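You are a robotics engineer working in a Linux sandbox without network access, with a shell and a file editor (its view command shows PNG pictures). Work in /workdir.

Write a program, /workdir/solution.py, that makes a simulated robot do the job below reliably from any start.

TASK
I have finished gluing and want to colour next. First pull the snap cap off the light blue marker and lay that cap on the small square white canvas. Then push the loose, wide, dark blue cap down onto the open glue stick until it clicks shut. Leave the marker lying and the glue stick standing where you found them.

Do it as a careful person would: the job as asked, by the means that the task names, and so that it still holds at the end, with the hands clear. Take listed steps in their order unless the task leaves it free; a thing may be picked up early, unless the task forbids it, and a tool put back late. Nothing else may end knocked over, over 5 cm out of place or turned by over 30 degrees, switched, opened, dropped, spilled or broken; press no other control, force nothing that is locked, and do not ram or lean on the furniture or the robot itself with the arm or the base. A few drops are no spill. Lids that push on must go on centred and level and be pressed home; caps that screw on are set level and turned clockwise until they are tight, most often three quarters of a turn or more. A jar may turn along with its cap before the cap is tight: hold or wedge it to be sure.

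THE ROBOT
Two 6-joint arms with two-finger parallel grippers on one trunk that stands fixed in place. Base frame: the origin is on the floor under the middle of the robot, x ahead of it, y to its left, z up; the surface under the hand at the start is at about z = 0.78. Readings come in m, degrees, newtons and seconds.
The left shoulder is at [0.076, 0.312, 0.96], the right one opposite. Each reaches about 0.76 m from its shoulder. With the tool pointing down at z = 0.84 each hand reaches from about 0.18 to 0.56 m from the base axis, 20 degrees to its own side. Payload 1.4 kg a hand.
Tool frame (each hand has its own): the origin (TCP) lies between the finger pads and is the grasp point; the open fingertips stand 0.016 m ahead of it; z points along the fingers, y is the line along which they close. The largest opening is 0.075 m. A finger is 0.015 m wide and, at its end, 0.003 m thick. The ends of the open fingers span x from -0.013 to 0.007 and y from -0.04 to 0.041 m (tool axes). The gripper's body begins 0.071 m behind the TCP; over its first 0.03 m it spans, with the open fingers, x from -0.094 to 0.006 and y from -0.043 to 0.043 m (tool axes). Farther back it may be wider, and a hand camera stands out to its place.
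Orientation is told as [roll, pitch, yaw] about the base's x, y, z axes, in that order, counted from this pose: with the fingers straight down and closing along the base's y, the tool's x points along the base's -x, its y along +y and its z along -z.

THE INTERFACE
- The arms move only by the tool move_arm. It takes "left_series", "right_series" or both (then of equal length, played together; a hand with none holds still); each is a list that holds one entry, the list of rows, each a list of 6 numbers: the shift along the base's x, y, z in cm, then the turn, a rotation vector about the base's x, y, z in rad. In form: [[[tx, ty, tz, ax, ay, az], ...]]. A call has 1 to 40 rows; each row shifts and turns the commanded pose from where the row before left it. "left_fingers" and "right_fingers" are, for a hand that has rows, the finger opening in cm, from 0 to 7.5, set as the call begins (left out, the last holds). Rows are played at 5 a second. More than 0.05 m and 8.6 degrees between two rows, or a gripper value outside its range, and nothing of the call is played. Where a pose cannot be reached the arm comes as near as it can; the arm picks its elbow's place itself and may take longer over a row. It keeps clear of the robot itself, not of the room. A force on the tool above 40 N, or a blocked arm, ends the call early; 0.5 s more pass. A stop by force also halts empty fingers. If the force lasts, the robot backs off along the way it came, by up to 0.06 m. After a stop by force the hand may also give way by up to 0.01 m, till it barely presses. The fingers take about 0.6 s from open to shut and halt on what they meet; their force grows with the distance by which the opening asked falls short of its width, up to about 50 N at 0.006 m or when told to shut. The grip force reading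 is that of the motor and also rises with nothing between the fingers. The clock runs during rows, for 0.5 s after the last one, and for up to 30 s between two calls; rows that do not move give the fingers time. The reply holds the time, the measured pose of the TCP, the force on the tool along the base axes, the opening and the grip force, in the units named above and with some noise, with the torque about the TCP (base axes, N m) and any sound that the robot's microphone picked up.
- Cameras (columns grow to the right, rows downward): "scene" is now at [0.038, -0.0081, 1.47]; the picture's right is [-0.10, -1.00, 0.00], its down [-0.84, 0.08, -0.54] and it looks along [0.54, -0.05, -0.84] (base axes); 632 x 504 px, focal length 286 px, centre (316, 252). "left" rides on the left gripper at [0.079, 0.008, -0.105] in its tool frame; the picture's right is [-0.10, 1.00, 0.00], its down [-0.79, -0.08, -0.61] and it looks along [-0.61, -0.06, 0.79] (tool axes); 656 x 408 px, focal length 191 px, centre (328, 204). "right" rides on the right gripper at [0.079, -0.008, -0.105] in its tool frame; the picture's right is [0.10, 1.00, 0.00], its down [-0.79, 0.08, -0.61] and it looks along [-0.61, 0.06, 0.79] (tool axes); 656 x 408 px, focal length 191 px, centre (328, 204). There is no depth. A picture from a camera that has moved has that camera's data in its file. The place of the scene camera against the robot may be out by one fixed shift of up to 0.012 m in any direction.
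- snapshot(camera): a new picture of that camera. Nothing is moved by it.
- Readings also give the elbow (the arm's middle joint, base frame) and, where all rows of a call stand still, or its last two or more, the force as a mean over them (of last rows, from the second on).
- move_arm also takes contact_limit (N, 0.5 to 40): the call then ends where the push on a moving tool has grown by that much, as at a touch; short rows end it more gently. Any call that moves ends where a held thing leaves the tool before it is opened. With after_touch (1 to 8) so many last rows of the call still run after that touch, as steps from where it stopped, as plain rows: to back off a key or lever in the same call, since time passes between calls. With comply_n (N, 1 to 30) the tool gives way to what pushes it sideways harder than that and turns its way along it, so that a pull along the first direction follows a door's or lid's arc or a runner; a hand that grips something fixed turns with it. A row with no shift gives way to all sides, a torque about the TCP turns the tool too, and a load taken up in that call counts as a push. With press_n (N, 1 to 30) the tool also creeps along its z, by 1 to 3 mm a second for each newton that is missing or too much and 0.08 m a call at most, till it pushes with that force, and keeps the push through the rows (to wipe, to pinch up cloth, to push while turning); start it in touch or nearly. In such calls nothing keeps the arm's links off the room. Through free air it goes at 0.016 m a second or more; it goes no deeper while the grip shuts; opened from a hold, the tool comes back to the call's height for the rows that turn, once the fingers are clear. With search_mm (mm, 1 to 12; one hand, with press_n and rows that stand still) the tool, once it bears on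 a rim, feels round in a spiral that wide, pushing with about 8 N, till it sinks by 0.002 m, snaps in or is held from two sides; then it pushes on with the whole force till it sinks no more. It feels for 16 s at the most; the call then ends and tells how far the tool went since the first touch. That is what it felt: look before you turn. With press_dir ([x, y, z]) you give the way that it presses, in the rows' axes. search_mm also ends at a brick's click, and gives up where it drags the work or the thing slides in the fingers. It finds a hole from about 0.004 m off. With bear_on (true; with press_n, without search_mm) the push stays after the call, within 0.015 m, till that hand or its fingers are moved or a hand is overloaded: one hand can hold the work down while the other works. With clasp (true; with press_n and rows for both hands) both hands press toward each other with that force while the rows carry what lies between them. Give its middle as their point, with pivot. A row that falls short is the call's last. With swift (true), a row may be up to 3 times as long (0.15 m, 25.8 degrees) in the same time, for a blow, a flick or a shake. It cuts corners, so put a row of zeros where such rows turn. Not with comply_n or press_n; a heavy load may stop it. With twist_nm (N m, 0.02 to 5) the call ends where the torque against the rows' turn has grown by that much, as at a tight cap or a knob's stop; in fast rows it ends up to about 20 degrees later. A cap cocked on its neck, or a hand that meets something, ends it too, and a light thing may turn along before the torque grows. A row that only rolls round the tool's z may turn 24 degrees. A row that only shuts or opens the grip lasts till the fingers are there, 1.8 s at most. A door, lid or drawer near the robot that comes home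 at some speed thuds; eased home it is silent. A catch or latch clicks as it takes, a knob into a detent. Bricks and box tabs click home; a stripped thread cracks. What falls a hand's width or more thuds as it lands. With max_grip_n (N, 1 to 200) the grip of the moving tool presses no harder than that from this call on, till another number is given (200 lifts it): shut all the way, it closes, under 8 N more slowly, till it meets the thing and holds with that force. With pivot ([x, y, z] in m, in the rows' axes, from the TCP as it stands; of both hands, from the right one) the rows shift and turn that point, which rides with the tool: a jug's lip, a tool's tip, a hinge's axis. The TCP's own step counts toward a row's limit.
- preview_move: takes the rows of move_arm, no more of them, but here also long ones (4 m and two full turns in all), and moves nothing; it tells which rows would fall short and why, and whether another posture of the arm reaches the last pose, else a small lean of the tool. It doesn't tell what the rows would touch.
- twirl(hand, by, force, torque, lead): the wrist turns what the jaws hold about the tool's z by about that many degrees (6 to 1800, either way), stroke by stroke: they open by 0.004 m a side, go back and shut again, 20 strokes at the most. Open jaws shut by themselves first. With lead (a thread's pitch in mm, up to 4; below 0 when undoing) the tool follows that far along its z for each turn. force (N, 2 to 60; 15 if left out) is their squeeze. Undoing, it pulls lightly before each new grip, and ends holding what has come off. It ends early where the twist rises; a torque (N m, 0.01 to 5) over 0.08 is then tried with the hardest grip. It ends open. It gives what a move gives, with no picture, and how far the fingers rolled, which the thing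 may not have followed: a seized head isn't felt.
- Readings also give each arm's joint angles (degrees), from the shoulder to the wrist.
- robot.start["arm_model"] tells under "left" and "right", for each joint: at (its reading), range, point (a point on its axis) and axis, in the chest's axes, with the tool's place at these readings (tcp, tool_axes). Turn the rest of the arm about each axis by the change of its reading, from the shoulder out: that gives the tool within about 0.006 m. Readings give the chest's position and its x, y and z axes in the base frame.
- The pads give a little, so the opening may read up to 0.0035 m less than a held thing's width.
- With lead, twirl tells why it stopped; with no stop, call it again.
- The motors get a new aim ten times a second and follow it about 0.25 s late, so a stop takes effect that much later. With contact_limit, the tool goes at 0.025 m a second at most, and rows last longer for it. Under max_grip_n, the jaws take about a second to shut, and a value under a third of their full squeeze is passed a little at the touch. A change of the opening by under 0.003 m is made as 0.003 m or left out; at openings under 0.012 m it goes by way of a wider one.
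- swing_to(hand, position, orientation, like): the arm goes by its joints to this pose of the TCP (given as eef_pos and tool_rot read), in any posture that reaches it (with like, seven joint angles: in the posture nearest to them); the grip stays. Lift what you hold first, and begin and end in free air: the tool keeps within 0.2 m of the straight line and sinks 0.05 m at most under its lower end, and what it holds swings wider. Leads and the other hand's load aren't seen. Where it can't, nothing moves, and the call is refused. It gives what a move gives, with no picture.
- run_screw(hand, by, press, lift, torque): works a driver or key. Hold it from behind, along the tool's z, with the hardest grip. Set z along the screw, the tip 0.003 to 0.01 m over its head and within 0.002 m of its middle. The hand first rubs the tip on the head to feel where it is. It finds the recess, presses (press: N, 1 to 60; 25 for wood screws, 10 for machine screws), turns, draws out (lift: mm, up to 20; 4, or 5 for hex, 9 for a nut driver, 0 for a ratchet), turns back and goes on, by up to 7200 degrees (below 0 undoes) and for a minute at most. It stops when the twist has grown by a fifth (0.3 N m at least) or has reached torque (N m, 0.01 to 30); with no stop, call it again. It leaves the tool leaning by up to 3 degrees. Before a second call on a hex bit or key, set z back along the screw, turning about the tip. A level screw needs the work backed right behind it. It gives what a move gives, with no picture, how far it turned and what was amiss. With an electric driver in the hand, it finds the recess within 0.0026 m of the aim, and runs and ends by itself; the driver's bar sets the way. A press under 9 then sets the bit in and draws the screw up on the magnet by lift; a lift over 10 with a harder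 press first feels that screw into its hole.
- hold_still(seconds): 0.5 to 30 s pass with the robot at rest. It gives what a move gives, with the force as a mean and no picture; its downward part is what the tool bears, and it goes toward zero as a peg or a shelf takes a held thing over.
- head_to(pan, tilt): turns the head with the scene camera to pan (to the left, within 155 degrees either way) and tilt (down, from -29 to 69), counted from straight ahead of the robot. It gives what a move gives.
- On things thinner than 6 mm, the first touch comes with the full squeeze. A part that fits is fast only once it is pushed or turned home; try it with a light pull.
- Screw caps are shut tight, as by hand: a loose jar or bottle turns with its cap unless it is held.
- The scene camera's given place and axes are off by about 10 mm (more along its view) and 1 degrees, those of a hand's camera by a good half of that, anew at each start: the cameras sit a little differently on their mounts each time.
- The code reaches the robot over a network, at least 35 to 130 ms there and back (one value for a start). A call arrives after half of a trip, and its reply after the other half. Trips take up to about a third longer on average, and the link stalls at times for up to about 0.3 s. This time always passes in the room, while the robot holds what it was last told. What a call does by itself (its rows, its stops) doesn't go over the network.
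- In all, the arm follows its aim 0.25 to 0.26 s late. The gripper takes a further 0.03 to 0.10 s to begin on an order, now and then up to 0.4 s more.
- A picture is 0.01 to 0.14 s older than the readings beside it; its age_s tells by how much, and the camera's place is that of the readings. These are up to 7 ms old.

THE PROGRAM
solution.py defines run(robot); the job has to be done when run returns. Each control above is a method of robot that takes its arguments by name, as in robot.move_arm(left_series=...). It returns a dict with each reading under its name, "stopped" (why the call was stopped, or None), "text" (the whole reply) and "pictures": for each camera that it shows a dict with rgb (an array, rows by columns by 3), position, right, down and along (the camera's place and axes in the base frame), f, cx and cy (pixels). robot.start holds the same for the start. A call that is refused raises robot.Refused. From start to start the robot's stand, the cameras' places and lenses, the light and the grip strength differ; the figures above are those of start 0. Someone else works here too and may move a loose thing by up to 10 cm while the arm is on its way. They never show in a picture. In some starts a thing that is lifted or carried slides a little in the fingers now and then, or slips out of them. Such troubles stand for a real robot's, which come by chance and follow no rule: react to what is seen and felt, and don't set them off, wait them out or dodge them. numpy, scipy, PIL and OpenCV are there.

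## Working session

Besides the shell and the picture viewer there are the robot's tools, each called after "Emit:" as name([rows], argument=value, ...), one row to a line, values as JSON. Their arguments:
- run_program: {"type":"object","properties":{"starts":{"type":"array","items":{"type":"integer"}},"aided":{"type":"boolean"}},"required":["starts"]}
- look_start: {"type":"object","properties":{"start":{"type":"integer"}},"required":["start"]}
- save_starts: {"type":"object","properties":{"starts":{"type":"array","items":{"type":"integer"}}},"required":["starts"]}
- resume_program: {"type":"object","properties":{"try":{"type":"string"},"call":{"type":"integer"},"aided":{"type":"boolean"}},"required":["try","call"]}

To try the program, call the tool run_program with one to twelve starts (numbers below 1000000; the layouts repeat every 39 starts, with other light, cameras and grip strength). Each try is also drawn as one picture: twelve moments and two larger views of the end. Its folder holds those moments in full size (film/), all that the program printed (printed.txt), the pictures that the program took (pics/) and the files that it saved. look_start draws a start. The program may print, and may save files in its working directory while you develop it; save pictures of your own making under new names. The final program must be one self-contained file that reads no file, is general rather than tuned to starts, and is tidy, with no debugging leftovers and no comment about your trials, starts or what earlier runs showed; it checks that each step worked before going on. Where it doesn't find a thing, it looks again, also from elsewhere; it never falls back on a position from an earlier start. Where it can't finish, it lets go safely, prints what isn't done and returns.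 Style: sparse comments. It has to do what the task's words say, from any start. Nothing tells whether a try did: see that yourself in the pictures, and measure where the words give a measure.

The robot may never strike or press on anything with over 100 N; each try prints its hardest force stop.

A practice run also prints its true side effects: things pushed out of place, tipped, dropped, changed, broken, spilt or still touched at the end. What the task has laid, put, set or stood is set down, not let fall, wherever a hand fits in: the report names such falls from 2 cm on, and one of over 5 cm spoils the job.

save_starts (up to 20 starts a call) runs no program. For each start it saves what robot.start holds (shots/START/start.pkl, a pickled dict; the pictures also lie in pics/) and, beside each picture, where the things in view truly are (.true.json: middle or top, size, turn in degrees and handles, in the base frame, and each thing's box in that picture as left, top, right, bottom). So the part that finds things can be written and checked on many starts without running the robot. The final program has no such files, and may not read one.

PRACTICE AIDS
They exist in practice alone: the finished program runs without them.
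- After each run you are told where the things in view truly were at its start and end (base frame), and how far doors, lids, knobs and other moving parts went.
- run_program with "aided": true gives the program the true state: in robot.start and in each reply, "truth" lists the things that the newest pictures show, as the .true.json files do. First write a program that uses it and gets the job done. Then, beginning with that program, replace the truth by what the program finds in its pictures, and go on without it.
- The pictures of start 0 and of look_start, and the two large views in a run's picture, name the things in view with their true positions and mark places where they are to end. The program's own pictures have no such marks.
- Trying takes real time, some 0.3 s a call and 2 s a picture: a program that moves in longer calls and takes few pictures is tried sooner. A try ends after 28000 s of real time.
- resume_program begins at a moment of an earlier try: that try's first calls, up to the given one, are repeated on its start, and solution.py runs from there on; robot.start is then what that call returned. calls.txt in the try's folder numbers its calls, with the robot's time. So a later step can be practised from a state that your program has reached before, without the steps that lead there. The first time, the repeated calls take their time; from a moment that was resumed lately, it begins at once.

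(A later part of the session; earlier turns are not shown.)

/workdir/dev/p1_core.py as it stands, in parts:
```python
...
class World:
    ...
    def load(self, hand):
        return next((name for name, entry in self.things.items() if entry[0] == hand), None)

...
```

Emit:
run_program(starts=[0,1,2,3,4,6,7,8,9])

```text
start 0: the program ran to its end; ended at 221 s after 122 calls; force stops 0; side effects: none; picture: runs/016_start0/film.png
truly, at the start (base frame, m): marker middle [0.466, 0.25, 0.787], turned -90.0 degrees; glue stick middle [0.46, -0.02, 0.823], turned -90.0 degrees; glue stick cap middle [0.47, -0.1, 0.793], turned -90.0 degrees; small canvas middle [0.34, 0.12, 0.788], turned -90.0 degrees; ink bottle cap middle [0.568, 0.021, 0.829], turned -140.0 degrees; ink bottle middle [0.568, 0.021, 0.806], turned -140.0 degrees; marker cap middle [0.526, 0.25, 0.787], turned -90.0 degrees; burnisher middle [0.618, 0.555, 0.783], turned -3.0 degrees
truly, at the end (base frame, m): marker middle [0.468, 0.246, 0.787], turned -92.0 degrees; glue stick middle [0.459, -0.021, 0.823], turned -90.0 degrees; marker cap middle [0.341, 0.12, 0.803], turned 180.0 degrees; small canvas middle [0.34, 0.12, 0.788], turned -90.0 degrees; glue stick cap middle [0.459, -0.021, 0.863], turned -84.0 degrees
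truly, parts that move: press platen slides from 0 (shut) to 41 (open) mm: 0 at the start, 0 to 0 on the way, 0 at the end; screw handle turns from 0 (shut) to 360 (open) degrees: 0 at the start, 0 to 0 on the way, 0 at the end
Setback: the lid slipped out
Done.

start 1: the program ran to its end; ended at 226 s after 125 calls; force stops 0; side effects: none; picture: runs/016_start1/film.png
truly, at the start (base frame, m): marker middle [0.566, 0.2, 0.787], turned -90.0 degrees; glue stick middle [0.56, -0.07, 0.823], turned -90.0 degrees; small canvas middle [0.44, 0.07, 0.788], turned -90.0 degrees; glue stick cap middle [0.57, -0.15, 0.793], turned -90.0 degrees
truly, at the end (base frame, m): marker middle [0.568, 0.201, 0.787], turned -90.0 degrees; glue stick middle [0.558, -0.071, 0.823], turned -90.0 degrees; marker cap middle [0.441, 0.072, 0.803], turned 179.0 degrees; small canvas middle [0.441, 0.07, 0.788], turned -90.0 degrees; glue stick cap middle [0.558, -0.071, 0.863], turned -84.0 degrees
truly, parts that move: press platen slides from 0 (shut) to 41 (open) mm: 0 at the start, 0 to 0 on the way, 0 at the end; screw handle turns from 0 (shut) to 360 (open) degrees: 0 at the start, 0 to 0 on the way, 0 at the end
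Setback: the lid slipped out
Done.

start 2: the program ran to its end; ended at 229 s after 144 calls; force stops 0; side effects: none; picture: runs/016_start2/film.png
truly, at the start (base frame, m): marker middle [0.466, 0.2, 0.787], turned -90.0 degrees; glue stick middle [0.46, -0.07, 0.823], turned -90.0 degrees; glue stick cap middle [0.47, -0.15, 0.793], turned -90.0 degrees; small canvas middle [0.34, 0.07, 0.788], turned -90.0 degrees; ink bottle cap middle [0.568, -0.029, 0.829], turned -140.0 degrees; ink bottle middle [0.568, -0.029, 0.806], turned -140.0 degrees; burnisher middle [0.618, 0.505, 0.783], turned -3.0 degrees; marker cap middle [0.526, 0.2, 0.787], turned -90.0 degrees; marker middle [0.663, -0.021, 0.787], turned -73.0 degrees
truly, at the end (base frame, m): marker middle [0.468, 0.199, 0.787], turned -90.0 degrees; glue stick middle [0.46, -0.07, 0.823], turned -90.0 degrees; marker cap middle [0.343, 0.073, 0.803], turned 179.0 degrees; small canvas middle [0.34, 0.07, 0.788], turned -90.0 degrees; glue stick cap middle [0.46, -0.07, 0.863], turned -79.0 degrees
truly, parts that move: press platen slides from 0 (shut) to 41 (open) mm: 0 at the start, 0 to 0 on the way, 0 at the end; screw handle turns from 0 (shut) to 360 (open) degrees: 0 at the start, 0 to 0 on the way, 0 at the end
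Done.

start 3: the program ran to its end; ended at 268 s after 162 calls; force stops 0; side effects: none; picture: runs/016_start3/film.png
truly, at the start (base frame, m): marker middle [0.516, 0.2, 0.787], turned -90.0 degrees; glue stick middle [0.51, -0.07, 0.823], turned -90.0 degrees; small canvas middle [0.39, 0.07, 0.788], turned -90.0 degrees; glue stick cap middle [0.52, -0.15, 0.793], turned -90.0 degrees; ink bottle cap middle [0.618, -0.028, 0.829], turned -140.0 degrees; ink bottle middle [0.618, -0.028, 0.806], turned -140.0 degrees
truly, at the end (base frame, m): marker middle [0.518, 0.19, 0.787], turned -92.0 degrees; glue stick middle [0.509, -0.07, 0.823], turned -90.0 degrees; marker cap middle [0.39, 0.07, 0.803], turned 179.0 degrees; small canvas middle [0.39, 0.07, 0.788], turned -90.0 degrees; glue stick cap middle [0.509, -0.07, 0.863], turned -81.0 degrees
truly, parts that move: press platen slides from 0 (shut) to 41 (open) mm: 0 at the start, 0 to 0 on the way, 0 at the end; screw handle turns from 0 (shut) to 360 (open) degrees: 0 at the start, 0 to 0 on the way, 0 at the end
Setback: the lid slipped out
Done.

start 4: the program ran to its end; ended at 245 s after 153 calls; force stops 0; side effects: none; picture: runs/016_start4/film.png
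truly, at the start (base frame, m): marker middle [0.466, 0.25, 0.787], turned -90.0 degrees; glue stick middle [0.46, -0.02, 0.823], turned -90.0 degrees; glue stick cap middle [0.47, -0.1, 0.793], turned -90.0 degrees; small canvas middle [0.34, 0.12, 0.788], turned -90.0 degrees; ink bottle cap middle [0.568, 0.021, 0.829], turned -140.0 degrees; ink bottle middle [0.568, 0.021, 0.806], turned -140.0 degrees; marker cap middle [0.526, 0.25, 0.787], turned -90.0 degrees; burnisher middle [0.618, 0.555, 0.783], turned -3.0 degrees
truly, at the end (base frame, m): marker middle [0.468, 0.246, 0.787], turned -92.0 degrees; glue stick middle [0.408, 0.046, 0.823], turned -90.0 degrees; marker cap middle [0.339, 0.122, 0.803], turned 178.0 degrees; small canvas middle [0.339, 0.121, 0.788], turned -90.0 degrees; glue stick cap middle [0.408, 0.046, 0.863], turned -72.0 degrees
truly, parts that move: press platen slides from 0 (shut) to 41 (open) mm: 0 at the start, 0 to 0 on the way, 0 at the end; screw handle turns from 0 (shut) to 360 (open) degrees: 0 at the start, 0 to 0 on the way, 0 at the end
Done.

start 6: the program ran to its end; ended at 340 s after 175 calls; force stops 0; side effects: canvas was pushed out of place; picture: runs/016_start6/film.png
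truly, at the start (base frame, m): marker middle [0.466, 0.2, 0.787], turned -90.0 degrees; glue stick middle [0.46, -0.07, 0.823], turned -90.0 degrees; glue stick cap middle [0.47, -0.15, 0.793], turned -90.0 degrees; small canvas middle [0.34, 0.07, 0.788], turned -90.0 degrees; ink bottle cap middle [0.568, -0.029, 0.829], turned -140.0 degrees; ink bottle middle [0.568, -0.029, 0.806], turned -140.0 degrees; burnisher middle [0.618, 0.505, 0.783], turned -3.0 degrees; marker cap middle [0.526, 0.2, 0.787], turned -90.0 degrees
truly, at the end (base frame, m): marker middle [0.468, 0.2, 0.787], turned -91.0 degrees; glue stick middle [0.46, -0.07, 0.823], turned -90.0 degrees; glue stick cap middle [0.46, -0.07, 0.863], turned -77.0 degrees; marker cap middle [0.311, 0.007, 0.803], turned 92.0 degrees; small canvas middle [0.31, 0.013, 0.788], turned -89.0 degrees
truly, parts that move: press platen slides from 0 (shut) to 41 (open) mm: 0 at the start, 0 to 0 on the way, 0 at the end; screw handle turns from 0 (shut) to 360 (open) degrees: 0 at the start, 0 to 0 on the way, 0 at the end
Setback: a move was stopped: stopped in row 5 (right hand): the held thing left the tool; the commanded pose is now the measured one
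Setback: a move was stopped: stopped in row 4 (right hand): the held thing left the tool; the commanded pose is now the measured one
Done.

start 7: the program ran to its end; ended at 258 s after 145 calls; force stops 0; side effects: canvas was pushed out of place; picture: runs/016_start7/film.png
truly, at the start (base frame, m): marker middle [0.516, 0.2, 0.787], turned -90.0 degrees; glue stick middle [0.51, -0.07, 0.823], turned -90.0 degrees; glue stick cap middle [0.52, -0.15, 0.793], turned -90.0 degrees; small canvas middle [0.39, 0.07, 0.788], turned -90.0 degrees; ink bottle cap middle [0.618, -0.029, 0.829], turned -140.0 degrees; ink bottle middle [0.618, -0.029, 0.806], turned -140.0 degrees
truly, at the end (base frame, m): marker middle [0.516, 0.2, 0.787], turned -90.0 degrees; glue stick middle [0.51, -0.07, 0.823], turned -90.0 degrees; glue stick cap middle [0.51, -0.07, 0.863], turned -81.0 degrees; marker cap middle [0.372, 0.012, 0.803], turned 178.0 degrees; small canvas middle [0.373, 0.018, 0.788], turned -90.0 degrees
truly, parts that move: press platen slides from 0 (shut) to 41 (open) mm: 0 at the start, 0 to 0 on the way, 0 at the end; screw handle turns from 0 (shut) to 360 (open) degrees: 0 at the start, 0 to 0 on the way, 0 at the end
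Done.

start 8: the program ran to its end; ended at 215 s after 127 calls; force stops 0; side effects: none; picture: runs/016_start8/film.png
truly, at the start (base frame, m): marker middle [0.466, 0.25, 0.787], turned -90.0 degrees; glue stick middle [0.46, -0.02, 0.823], turned -90.0 degrees; glue stick cap middle [0.47, -0.1, 0.793], turned -90.0 degrees; small canvas middle [0.34, 0.12, 0.788], turned -90.0 degrees; ink bottle cap middle [0.568, 0.022, 0.829], turned -140.0 degrees; ink bottle middle [0.568, 0.022, 0.806], turned -140.0 degrees; marker cap middle [0.526, 0.25, 0.787], turned -90.0 degrees; burnisher middle [0.618, 0.555, 0.783], turned -3.0 degrees
truly, at the end (base frame, m): marker middle [0.466, 0.256, 0.787], turned -89.0 degrees; glue stick middle [0.458, -0.021, 0.823], turned -90.0 degrees; marker cap middle [0.341, 0.122, 0.803], turned 179.0 degrees; small canvas middle [0.34, 0.12, 0.788], turned -90.0 degrees; glue stick cap middle [0.458, -0.021, 0.863], turned -81.0 degrees
truly, parts that move: press platen slides from 0 (shut) to 41 (open) mm: 0 at the start, 0 to 0 on the way, 0 at the end; screw handle turns from 0 (shut) to 360 (open) degrees: 0 at the start, 0 to 0 on the way, 0 at the end
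Done.

start 9: the program ran to its end; ended at 197 s after 117 calls; force stops 0; side effects: none; picture: runs/016_start9/film.png
truly, at the start (base frame, m): marker middle [0.566, 0.2, 0.787], turned -90.0 degrees; glue stick middle [0.56, -0.07, 0.823], turned -90.0 degrees; small canvas middle [0.44, 0.07, 0.788], turned -90.0 degrees; glue stick cap middle [0.57, -0.15, 0.793], turned -90.0 degrees; ink bottle cap middle [0.668, -0.029, 0.829], turned -140.0 degrees
truly, at the end (base frame, m): marker middle [0.565, 0.198, 0.787], turned -89.0 degrees; glue stick middle [0.558, -0.071, 0.823], turned -90.0 degrees; marker cap middle [0.44, 0.07, 0.803], turned 178.0 degrees; small canvas middle [0.44, 0.071, 0.788], turned -90.0 degrees; glue stick cap middle [0.558, -0.071, 0.863], turned -82.0 degrees
truly, parts that move: press platen slides from 0 (shut) to 41 (open) mm: 0 at the start, 0 to 0 on the way, 0 at the end; screw handle turns from 0 (shut) to 360 (open) degrees: 0 at the start, 0 to 0 on the way, 0 at the end
Done.
```

```bash
cd /workdir; sed -n '/heard: pop/,$p' runs/016_start6/log.txt | cut -c1-200 | grep -n '' | sed -n '2,75p' | cut -d: -f2-; cat runs/016_start6/printed.txt
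```

```text
92 t201 pull<uncap r tcp [334.1  23.6 824.0] lag [-1  5 -2] Fz-0 w12.8  heard: pop
93 look r  dtool [0.0 0.0 0.0] 0.0 barrel@l[338.9 195.6 825.0] cap@r[333.9  30.8 812.6]
94 t209 convey<lay<return_barrel<check l tcp [406.5 206.8 829.6] lag [-2  2  1] Fz0 w13.1  miss [-1.1  3.7 -0.7] 0.5
95 look l barrel,lid,stick dtool [-0.4 -0.9 -1.5] 0.2 barrel@l[447.8 208.8 817.7] cap@r[333.8  30.3 812.4]
96 t212 lay<return_barrel<check_canvas l tcp [406.1 204.8 804.6] lag [2 1 4] Fz3 w13.1  miss [-1.1  0.8  0.3] 0.3
97 look l barrel,lid,stick dtool [-0.4  0.1  0.4] 0.3 barrel@l[447.1 204.4 793.5] cap@r[333.8  30.2 812.5]
98 t217 lay<return_barrel<check_canvas l tcp [409.4 203.0 799.2] lag [ 4 -2  8] Fz3 w13.1  miss [ 2.0 -1.3  3.5] 0.8
99 t218 relax<release<lay<return_barre l tcp [409.2 203.5 799.8] lag [-1  1 -3] Fz-2 w13.1 
100 t220 grip<release<lay<return_barrel l tcp [408.2 203.5 799.2] lag [-2  2 -3] Fz-2 w24.1 
101 t223 rise<lay<return_barrel<check_c l tcp [408.0 203.7 860.5] lag [-3  1 -6] Fz-3 w24.1  miss [-0.2  0.2  1.2] 0.3
102 look l barrel,lid,stick dtool [ 2.1 -2.3 -1.6] 0.2 stick[461.0 -65.6 822.8] lid[ 471.9 -145.8  792.2] cap@r[336.3  28.6 812.7]
103 t226 rise<park<return_barrel<check_ l tcp [410.0 201.6 916.4] lag [-2  1 -5] Fz-0 w24.1  miss [-0.1  0.2  1.4] 0.3
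104 t229 park<return_barrel<check_canva l tcp [227.9 361.7 989.7] lag [-1  1 -1] Fz-2 w75.1 
105 t231 rise<travel<survey<check_canva r tcp [337.7  21.6 914.4] lag [-1  0 -8] Fz-3 w12.8  miss [ 1.1  0.5 -0.6] 0.2
106 t234 travel<survey<check_canvas<lay r tcp [325.9  62.3 936.9] lag [ 1 -2  3] Fz-2 w12.8  miss [ 3.0 -2.1 -0.2] 0.3
107 look r barrel,lid,stick dtool [-3.6 -0.4 -0.7] 0.3 stick[459.2 -65.0 822.8] lid[ 470.3 -145.2  792.2] barrel[451.1 203.8 789.1] cap@r[325.6  64.5 923.3]
108 t237 travel<survey<check_canvas<lay r tcp [336.1  79.8 906.4] lag [-1  1  5] Fz-1 w12.6  miss [-1.7  1.9  1.4] 0.4
109 look r barrel,lid,stick dtool [-0.0  0.3 -0.7] 0.0 cap@r[339.9  81.3 892.8]
110 t239 rise<travel<survey<check_canva r tcp [336.6  80.5 918.9] lag [-1  0  6] Fz-3 w12.6  miss [0.6 0.4 3.9] 0.2
111 t242 travel<survey<check_canvas<lay r tcp [330.1  68.7 920.0] lag [ 1 -1 -4] Fz2 w12.6  miss [-0.2  0.6  2.8] 0.2
112 look r barrel,stick dtool [-0.0 -0.0 -1.3] 0.1 cap@r[332.2  72.2 905.8]
113 t245 travel<survey<check_canvas<lay r tcp [311.0  56.3 971.2] lag [ 1  1 -4] Fz2 w12.6  miss [1.6 1.7 4.1] 0.4
114 look r barrel,canvas,lid,stick dtool [-1.1 -0.3 -0.6] 0.1 canvas[308.5  15.8 780.0] cap@r[313.3  58.7 957.8]
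115 t249 travel<survey<check_canvas<lay r tcp [304.5  22.8 941.1] lag [ 0  2 -2] Fz1 w12.6  miss [-2.1  4.2  4.3] 1.1
116 look r barrel,canvas,lid,stick dtool [-0.2 -0.6 -0.1] 0.2 cap@r[307.1  22.5 927.8]
117 t252 convey<lay<lay_cap r tcp [301.2  13.2 826.3] lag [0 2 1] Fz1 w12.6  miss [ 0.0 -2.1 -5.1] 1.0
118 look r barrel,canvas,lid,stick dtool [-0.7 -1.4  0.7] 0.4 cap@r[307.5  12.3 815.5]
119 t254 lay<lay_cap r tcp [301.2  13.1 822.2] lag [1 1 4] Fz1 w12.6  miss [ 0.0 -2.2 -0.4] 0.2
120 look r barrel,canvas,lid,stick dtool [-0.0 -0.1  0.1] 0.1 cap@r[308.3  13.6 810.8]
121 t256 lay<lay_cap r tcp [301.6  14.3 818.5] lag [2 1 9] Fz5 w12.6  miss [ 0.4 -1.0  5.0] 0.2
122 t257 relax<release<lay<lay_cap r tcp [301.8  14.1 819.0] lag [ 0 -1 -3] Fz0 w12.6 
123 t259 grip<release<lay<lay_cap r tcp [301.8  13.7 819.2] lag [ 1 -2 -2] Fz-0 w24.7 
124 t261 rise<lay<lay_cap r tcp [303.1  15.9 881.7] lag [ 0 -1 -5] Fz-1 w24.7  miss [1.2 2.3 2.5] 0.4
125 look r barrel,canvas,cap,lid,stick dtool [ 1.2  1.3 -1.0] 0.2 canvas[309.0  17.8 780.0] stick[460.0 -64.0 822.8] lid[ 471.0 -144.1  792.2] barrel[452.0 205.6 788.5] cap[307.7  12.7 805.9]
126 look r barrel,canvas,cap,lid,stick dtool [0.0 0.0 0.0] 0.0
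127 t263 rise<park<lay_cap r tcp [305.2  18.7 918.4] lag [ 0 -1 -5] Fz-1 w24.7  miss [1.0 1.4 3.4] 0.4
128 t268 park<lay_cap r tcp [ 233.6 -335.4  989.5] lag [ 0 -1 -2] Fz-2 w75.1 
129 t272 travel<approach<clasp<take<clo r tcp [ 466.9 -151.3  915.3] lag [-1 -4  2] Fz-1 w48.1  miss [ 1.2 -5.1  0.3] 0.5
130 t273 travel<approach<clasp<take<clo r tcp [ 467.9 -145.9  893.2] lag [ 3 -2  6] Fz2 w48.1  miss [2.2 0.3 2.1] 0.3
131 look r canvas,lid,stick dtool [-2.1  1.1 -1.3] 0.7
132 t276 approach<clasp<take<close_stic r tcp [ 465.2 -144.9  837.2] lag [2 0 6] Fz2 w48.1  miss [-0.5  1.2  1.0] 0.2
133 look r canvas,lid,stick dtool [-0.7  0.7  0.1] 0.1
134 t278 approach<clasp<take<close_stic r tcp [ 465.5 -144.6  815.4] lag [3 1 7] Fz1 w48.1  miss [-0.1  1.5  1.2] 0.4
135 look r canvas,lid,stick dtool [-0.7  0.8  0.2] 0.0
136 t280 approach<clasp<take<close_stic r tcp [ 464.7 -144.7  805.8] lag [2 2 6] Fz1 w48.1  miss [-0.8  1.5 -0.3] 0.5
137 t281 settle<approach<clasp<take<clo r tcp [ 464.9 -145.9  805.6] lag [2 2 5] Fz1 w48.1  miss [-0.5  0.3 -0.5] 0.4
138 look r canvas,lid,stick dtool [ 0.2 -0.0 -0.1] 0.1
139 t285 grip<clasp<take<close_stick r tcp [ 465.3 -146.6  805.4] lag [2 1 5] Fz1 w25.7 
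140 t286 rise<lift<bring_lid<close_stic r tcp [ 467.0 -146.8  819.8] lag [-2 -2 -8] Fz-2 w25.7  miss [ 1.7 -0.2 -0.2] 0.2
141 look r canvas,lid,stick dtool [-0.4 -0.2 -0.1] 0.1 lid@r[ 472.2 -144.3  806.5]
142 t289 rise<bring_lid<close_stick r tcp [ 467.4 -146.8  906.6] lag [-1 -2 -8] Fz-1 w25.7  miss [0.8 0.1 1.1] 0.1
143 t292 bring_lid<close_stick r tcp [457.5 -69.6 910.6] lag [ 1 -3  3] Fz-1 w25.7  miss [ 2.2 -2.0  1.3] 0.2
144 look r canvas,cap,lid,stick dtool [-2.4  0.4  0.8] 0.3 lid@r[459.9 -65.9 897.1] cap[308.9  11.9 803.6] rel [  0.9  -1.2 104.8]
145 t297 travel<close_stick l tcp [422.2  43.8 917.1] lag [0 3 2] Fz-1 w75.1  miss [3.9 0.8 2.1] 0.7
146 t298 travel<close_stick l tcp [418.5  42.6 896.0] lag [2 0 6] Fz2 w75.1  miss [ 0.1 -0.4  0.9] 0.4
147 look r canvas,cap,lid,stick dtool [ 0.0 -0.1  0.0] 0.1 lid@r[460.5 -65.1 896.6] rel [  1.3  -0.5 104.2]
148 look l canvas,cap,lid,stick dtool [-0.2  1.4 -1.1] 0.4 lid@r[459.8 -65.5 897.1] rel [  0.5  -1.1 104.8]
149 t302 hover<insert<close_stick r tcp [453.1 -67.7 897.4] lag [ 0 -2 -5] Fz0 w25.7  miss [-0.3  0.3  0.6] 0.1
150 look r canvas,cap,lid,stick dtool [-0.3 -0.6 -0.2] 0.0 lid@r[458.3 -64.7 883.1] rel [-0.3  0.0 90.8]
151 look l canvas,cap,lid,stick dtool [ 0.0  0.1 -0.2] 0.0 lid@r[458.1 -64.8 883.3] rel [-0.4 -0.1 91.0]
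152 t305 sink<insert<close_stick r tcp [452.6 -68.4 889.6] lag [ 1 -1  3] Fz-0 w25.7  miss [-0.7 -0.3 -2.2] 0.1
153 t306 sink<insert<close_stick r tcp [452.5 -68.0 888.6] lag [-1 -2  3] Fz1 w25.7  miss [-0.8  0.1 -0.2] 0.2
154 look r canvas,cap,lid,stick dtool [ 0.3 -0.0  0.5] 0.1 lid@r[458.2 -64.7 874.8] rel [-0.4  0.1 82.4]
155 look l canvas,cap,lid,stick dtool [-0.3 -0.1 -0.0] 0.0 lid@r[458.2 -64.8 875.0] rel [-0.5 -0.0 82.7]
156 t309 hover<insert<close_stick r tcp [453.4 -68.2 888.3] lag [ 0 -2  3] Fz0 w25.7  miss [0.5 0.1 0.2] 0.2
157 t310 sink<insert<close_stick r tcp [454.7 -67.3 886.7] lag [3 0 6] Fz1 w25.7  miss [1.8 0.9 1.6] 0.4
158 t311 sink<insert<close_stick r tcp [453.4 -68.0 882.9] lag [ 2 -1  6] Fz2 w25.7  miss [0.6 0.2 1.8] 0.3
159 t312 sink<insert<close_stick r tcp [453.2 -68.2 878.2] lag [ 2 -1  6] Fz2 w25.7  miss [ 0.3  0.1 -0.4] 0.2
160 look r canvas,cap,lid,stick dtool [-0.3 -0.1 -0.1] 0.1 lid@r[458.5 -65.0 864.2] rel [-0.3 -0.0 71.9]
161 look l canvas,cap,lid,stick dtool [-0.0  0.0  0.1] 0.0 lid@r[458.3 -65.1 864.5] rel [-0.5 -0.2 72.1]
162 t315 sink<press<close_stick r tcp [454.0 -67.8 877.5] lag [ 1 -2  4] Fz-0 w25.7  miss [0.5 0.0 0.9] 0.3
163 t316 press<close_stick r tcp [453.0 -68.1 877.7] lag [4 1 5] Fz0 w25.7 
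164 t317 press<close_stick r tcp [452.2 -68.2 877.0] lag [ 7  3 10] Fz1 w25.7 
165 t319 press<close_stick r tcp [452.9 -68.7 876.7] lag [13  6 18] Fz5 w25.7 
Setback: a move was stopped: stopped in row 5 (right hand): the held thing left the tool; the commanded pose is now the measured one
Setback: a move was stopped: stopped in row 4 (right hand): the held thing left the tool; the commanded pose is now the measured one
Done.
```

```bash
cd /workdir; sed -n '/MOVED/,/heard: pop/p' runs/016_start6/log.txt | cut -c1-260 | sed -n '14,75p'
```

```text
35 t80 rise<lift<uncap l tcp [408.4 203.0 829.3] lag [-4  0 -7] Fz-2 w13.5  miss [-0.4  0.0 -0.7] 0.3
36 look l lid,marker,stick dtool [0.0 0.0 0.3] 0.2 marker@l[465.2 204.9 818.7]
37 t89 convey<uncap l tcp [337.1 185.7 831.6] lag [-1  0  0] Fz-0 w13.5  miss [-0.4 -2.9 -0.1] 0.5
38 look l lid,marker,stick dtool [2.4 0.2 1.7] 0.2 marker@l[338.7 129.6 822.9]
39 t96 travel<approach<clasp<uncap r tcp [339.3  63.3 916.8] lag [ 1 -1  2] Fz-1 w46.1  miss [ 1.5 -1.7 -2.3] 0.5
40 look l lid,marker,stick dtool [0.5 0.2 1.1] 0.1 marker@l[339.1 130.0 823.9]
41 look r marker dtool [0.8 0.8 0.9] 0.4 marker@l[339.1 129.4 823.3]
42 t102 approach<clasp<uncap r tcp [339.0  65.6 865.8] lag [2 1 7] Fz2 w46.1  miss [1.0 0.7 1.2] 0.3
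43 look l lid,marker,stick dtool [0.3 0.2 0.6] 0.1 marker@l[339.7 129.4 823.7]
44 look r marker dtool [ 1.1  0.3 -0.1] 0.1 marker@l[339.2 129.9 824.0]
45 t107 approach<clasp<uncap r tcp [338.0  64.9 843.2] lag [2 1 6] Fz1 w46.1  miss [ 0.0 -0.4  0.2] 0.1
46 look r marker dtool [0.6 0.3 0.1] 0.1 marker@l[339.1 129.7 823.8]
47 t109 approach<clasp<uncap r tcp [337.6  65.1 835.1] lag [2 1 7] Fz2 w46.1  miss [-0.2 -0.0  0.3] 0.1
48 look r marker dtool [ 0.1  0.1 -0.0] 0.0 marker@l[339.1 129.3 823.8]
49 t113 grip<clasp<uncap r tcp [337.8  65.3 833.8] lag [2 1 5] Fz2 w13.7 
50 t115 pull<uncap l tcp [341.7 193.2 838.1] lag [  1 -21   4] Fz-1 w13.5 
50 t115 pull<uncap r tcp [337.7  64.7 838.1] lag [ 4 27 10] Fz-0 w13.9 
   !! SETBACK a move was stopped: stopped in row 5 (right hand): the held thing left the tool; the commanded pose is now the measured one
51 t117 pull<uncap l tcp [341.3 221.1 834.7] lag [ 1 -4  0] Fz0 w13.5 stopped in row 5 (right hand): the held thing left the tool; the commanded pose is now the measured one stopped in row 5 (right hand): the held thing left the tool; the commanded pose is now
51 t117 pull<uncap r tcp [333.5  30.4 828.0] lag [ 1  4 -1] Fz-1 w0.0 stopped in row 5 (right hand): the held thing left the tool; the commanded pose is now the measured one stopped in row 5 (right hand): the held thing left the tool; the commanded pose is now
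52 t118 relax<free_hands r tcp [333.0  29.5 827.3] lag [-2 -1 -4] Fz-2 w0.0 
53 t120 grip<free_hands r tcp [332.8  29.7 827.4] lag [-1 -1 -3] Fz-1 w46.1 
54 t122 rise<park<free_hands r tcp [333.5  29.5 914.9] lag [-1 -1 -8] Fz-2 w46.1  miss [ 0.7 -0.2 -0.1] 0.2
55 t127 park<free_hands r tcp [ 232.0 -334.2  987.8] lag [ 0  1 -2] Fz-2 w75.1 
56 look l lid,marker,stick dtool [-0.3 -0.4  0.8] 0.1 marker@l[339.3 164.4 821.7]
57 t130 convey<uncap l tcp [336.8 191.7 828.4] lag [ 1  2 -1] Fz-0 w13.5  miss [-0.4  3.2 -3.0] 0.5
58 look l lid,marker,stick dtool [-0.0 -0.0  0.7] 0.1 marker@l[337.3 134.4 818.6]
59 t137 travel<approach<clasp<uncap r tcp [339.6  68.0 913.6] lag [ 1 -3  2] Fz1 w46.1  miss [ 1.8 -3.2 -1.1] 0.7
60 look l lid,marker,stick dtool [0.3 0.1 0.6] 0.1 marker@l[337.2 134.5 819.1]
61 look r marker dtool [0.4 0.3 0.3] 0.2 marker@l[337.2 133.3 818.4]
62 t143 approach<clasp<uncap r tcp [337.7  71.3 860.5] lag [3 1 7] Fz2 w46.1  miss [0.4 1.2 0.8] 0.2
63 look l lid,marker,stick dtool [0.2 0.0 0.4] 0.1 marker@l[337.3 133.6 818.9]
64 look r marker dtool [ 0.4 -0.1  0.2] 0.1 marker@l[337.1 133.7 818.8]
65 t148 approach<clasp<uncap r tcp [336.9  69.9 835.8] lag [2 1 4] Fz1 w46.1  miss [-0.5 -0.6 -2.1] 0.3
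66 look r marker dtool [ 0.5 -0.0  0.8] 0.1 marker@l[336.8 133.9 818.6]
67 t150 approach<clasp<uncap r tcp [337.0  70.5 828.0] lag [2 1 4] Fz2 w46.1  miss [ 0.0 -0.2 -1.7] 0.2
68 look r marker dtool [ 0.3 -0.1  0.1] 0.0 marker@l[336.6 134.1 818.7]
69 t154 grip<clasp<uncap r tcp [337.4  70.6 828.0] lag [2 1 4] Fz1 w13.9 
70 t156 pull<uncap l tcp [335.4 200.4 832.3] lag [  0 -16   2] Fz-2 w13.3 
70 t156 pull<uncap r tcp [336.0  73.2 832.0] lag [ 3 30  9] Fz0 w13.7 
   !! SETBACK a move was stopped: stopped in row 4 (right hand): the held thing left the tool; the commanded pose is now the measured one
71 t158 pull<uncap l tcp [331.7 224.2 829.1] lag [-3 -4 -1] Fz-0 w13.3 stopped in row 4 (right hand): the held thing left the tool; the commanded pose is now the measured one stopped in row 4 (right hand): the held thing left the tool; the commanded pose is no
71 t158 pull<uncap r tcp [331.2  37.1 819.7] lag [-1  5 -5] Fz0 w0.0 stopped in row 4 (right hand): the held thing left the tool; the commanded pose is now the measured one stopped in row 4 (right hand): the held thing left the tool; the commanded pose is now 
72 t159 relax<free_hands r tcp [330.3  36.1 819.7] lag [-1 -2 -4] Fz-0 w0.0 
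73 t161 grip<free_hands r tcp [330.7  35.9 819.8] lag [-1 -2 -4] Fz-2 w46.3 
74 t163 rise<park<free_hands r tcp [330.8  36.0 916.3] lag [-1 -2 -7] Fz-3 w46.3  miss [0.2 0.0 1.3] 0.2
75 t168 park<free_hands r tcp [ 231.8 -333.7  989.4] lag [-1  1 -1] Fz-3 w75.1 
76 look l lid,marker,stick dtool [0.3 0.1 1.1] 0.1 marker@l[332.2 165.8 818.2]
77 t172 convey<uncap l tcp [338.3 192.7 832.3] lag [-2  2  0] Fz2 w13.3  miss [0.9 2.3 0.6] 0.4
78 look l lid,marker,stick dtool [0.1 0.3 0.9] 0.0 marker@l[338.6 133.5 821.2]
79 t179 travel<approach<clasp<uncap r tcp [341.7  68.1 917.3] lag [ 2 -2  2] Fz-1 w46.1  miss [ 2.9 -2.2  0.8] 0.9
80 look l lid,marker,stick dtool [0.0 0.1 0.6] 0.1 marker@l[338.8 132.6 821.3]
81 look r marker dtool [-0.4 -0.1  0.2] 0.1 marker@l[338.8 132.6 821.2]
82 t185 approach<clasp<uncap r tcp [339.3  69.7 864.3] lag [3 0 7] Fz1 w46.1  miss [0.7 0.3 3.0] 0.5
83 look l lid,marker,stick dtool [0.2 0.1 0.4] 0.1 marker@l[338.9 131.5 821.4]
84 look r marker dtool [-0.4 -0.3  0.1] 0.0 marker@l[339.1 132.5 821.7]
85 t190 approach<clasp<uncap r tcp [338.5  69.9 840.1] lag [3 1 6] Fz2 w46.1  miss [-0.2  0.5  0.2] 0.4
86 look r marker dtool [-0.0 -0.0  0.7] 0.1 marker@l[339.3 132.6 821.9]
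87 t192 approach<clasp<uncap r tcp [338.2  69.2 832.7] lag [2 1 7] Fz2 w46.1  miss [-0.7 -0.3  0.7] 0.1
88 look r marker dtool [ 0.1 -0.1  0.4] 0.0 marker@l[339.3 132.7 821.9]
89 t195 grip<clasp<uncap r tcp [338.5  68.7 832.4] lag [2 1 6] Fz3 w13.7 
90 t197 pull<uncap l tcp [340.7 203.8 837.0] lag [  0 -13   4] Fz-0 w13.3 
```

```bash
cd /workdir; cat > dev/t_pull.py <<'E'
import pickle,glob,sys,numpy as np
np.set_printoptions(precision=0,suppress=True,linewidth=200)
for pre in sys.argv[1:]:
  for d in sorted(glob.glob('/workdir/runs/'+pre+'*')):
    start,calls=pickle.load(open(d+'/calls.pkl','rb')); row=d.split('/')[-1]
    for k,(n,kw,r) in enumerate(calls):
        if n=='move_arm' and kw.get('right_fingers')==0 and kw.get('max_grip_n')==200 and r['left_gripper_width']<0.02:
            row+='\n  ' if ' G ' in row else ''
            row+=' G %.0f/%.0f w%.1f'%(r['left_grasp_force'],r['right_grasp_force'],1000*r['right_gripper_width']); r0=r; j=k+1
            while calls[j][0]=='move_arm' and 'left_series' in calls[j][1] and 'right_series' in calls[j][1]:
                r=calls[j][2]; j+=1
                row+=' | Fy %.0f/%.0f d%.0f roll %.0f/%.0f w%.1f%s'%(r['left_contact_force'][1],r['right_contact_force'][1],1000*(r['left_eef_pos'][1]-r['right_eef_pos'][1]-r0['left_eef_pos'][1]+r0['right_eef_pos'][1]),r['left_tool_rot'][1]-r0['left_tool_rot'][1],r['right_tool_rot'][1]-r0['right_tool_rot'][1],1000*r['right_gripper_width'],' pop' if 'pop' in r['text'] else '')
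    print(row)
E
python3 dev/t_pull.py 012 015_start6 016
```

```text
012_start100 G 60/60 w13.8 | Fy -7/10 d8 roll -4/-5 w13.8 | Fy -1/3 d73 roll -1/0 w13.8 pop
012_start101 G 58/58 w13.8 | Fy -8/11 d7 roll -4/-4 w13.8 | Fy -0/2 d76 roll -1/-0 w13.8 pop
012_start102 G 56/56 w13.7 | Fy -8/11 d7 roll -5/-4 w13.9 | Fy -1/2 d74 roll -1/0 w13.8 pop
012_start103 G 55/55 w14.0 | Fy -8/10 d9 roll -4/-3 w14.0 | Fy -1/2 d73 roll -1/-0 w14.0 pop
012_start104 G 58/58 w13.8 | Fy -7/9 d7 roll -4/-5 w14.0 | Fy 0/1 d72 roll -1/-0 w13.8 pop
012_start105 G 58/58 w13.7 | Fy -8/11 d6 roll -4/-4 w13.9 | Fy 0/2 d75 roll -1/-1 w13.9 pop
012_start106 G 53/54 w13.9 | Fy -7/10 d8 roll -4/-4 w13.9 | Fy -0/3 d73 roll -1/-0 w13.9 pop
012_start107 G 51/51 w13.8 | Fy -8/9 d9 roll -4/-3 w13.8 | Fy -1/2 d73 roll -1/0 w13.9 pop
012_start108 G 58/58 w13.7 | Fy -8/10 d9 roll -4/-4 w13.7 | Fy -1/2 d75 roll -1/-0 w13.7 pop
012_start109 G 60/60 w13.7 | Fy -8/10 d8 roll -4/-4 w13.9 | Fy -1/1 d76 roll -1/-0 w13.7 pop
012_start110 G 54/54 w13.7 | Fy -7/9 d8 roll -5/-4 w13.7 | Fy -1/3 d75 roll -1/-0 w13.7 pop
012_start111 G 51/51 w13.8 | Fy -7/11 d8 roll -4/-3 w13.8 | Fy 1/2 d75 roll -1/-0 w13.9 pop
015_start6 G 58/58 w13.7 | Fy -8/10 d8 roll -5/-4 w13.7 | Fy -2/2 d74 roll -1/0 w13.9 pop
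016_start0 G 50/50 w13.7 | Fy -8/10 d7 roll -5/-5 w13.7 | Fy -2/4 d73 roll -1/0 w13.7 pop
016_start1 G 58/58 w13.6 | Fy -7/10 d9 roll -4/-3 w13.6 | Fy -0/3 d72 roll -1/-0 w13.8 pop
016_start2 G 56/56 w13.8 | Fy -8/10 d6 roll -4/-4 w13.8 | Fy -1/3 d71 roll -1/-0 w13.8 pop
016_start3 G 51/51 w13.8 | Fy -7/9 d7 roll -5/-4 w13.8 | Fy 1/4 d75 roll -1/0 w13.8 pop
016_start4 G 54/54 w13.7 | Fy -8/11 d7 roll -5/-4 w13.7 | Fy -1/3 d74 roll -1/0 w13.7 pop
016_start6 G 58/58 w13.7 | Fy -8/10 d9 roll -5/-4 w13.9 | Fy 0/1 d72 roll -1/-0 w0.0
   G 58/58 w13.9 | Fy -7/8 d9 roll -4/-5 w13.7 | Fy -1/-0 d70 roll -1/0 w0.0
   G 58/58 w13.7 | Fy -6/8 d9 roll -3/-6 w12.8 | Fy -9/12 d13 roll -6/-8 w12.8 | Fy -2/4 d95 roll -1/-0 w12.8 pop
016_start7 G 50/50 w14.1 | Fy -8/9 d8 roll -4/-4 w14.1 | Fy 0/1 d74 roll -1/-0 w14.1 pop
016_start8 G 52/52 w13.8 | Fy -8/11 d7 roll -4/-4 w13.9 | Fy -2/2 d74 roll -1/0 w13.9 pop
016_start9 G 60/60 w13.6 | Fy -6/9 d8 roll -3/-4 w13.6 | Fy -1/1 d75 roll -1/-0 w13.9 pop
```

```bash
cd /workdir; python3 - <<'E'
import pickle,numpy as np,cv2
def shots(run,ks):
    start,calls=pickle.load(open(f'runs/{run}/calls.pkl','rb'))
    return [cv2.resize(list(calls[k-1][2]['pictures'].values())[0]['rgb'][::-1,::-1][170:290,275:385],None,fx=3,fy=3,interpolation=cv2.INTER_CUBIC) for k in ks]
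a=shots('016_start6',[48,68,88,93]); b=shots('016_start6',[107,118])+shots('015_start6',[47,51])
cv2.imwrite('view/a.png',np.clip(np.vstack([np.hstack(a),np.hstack(b)])*1.3,0,255).astype(np.uint8)[...,::-1])
E
```

```text
(no output)
```

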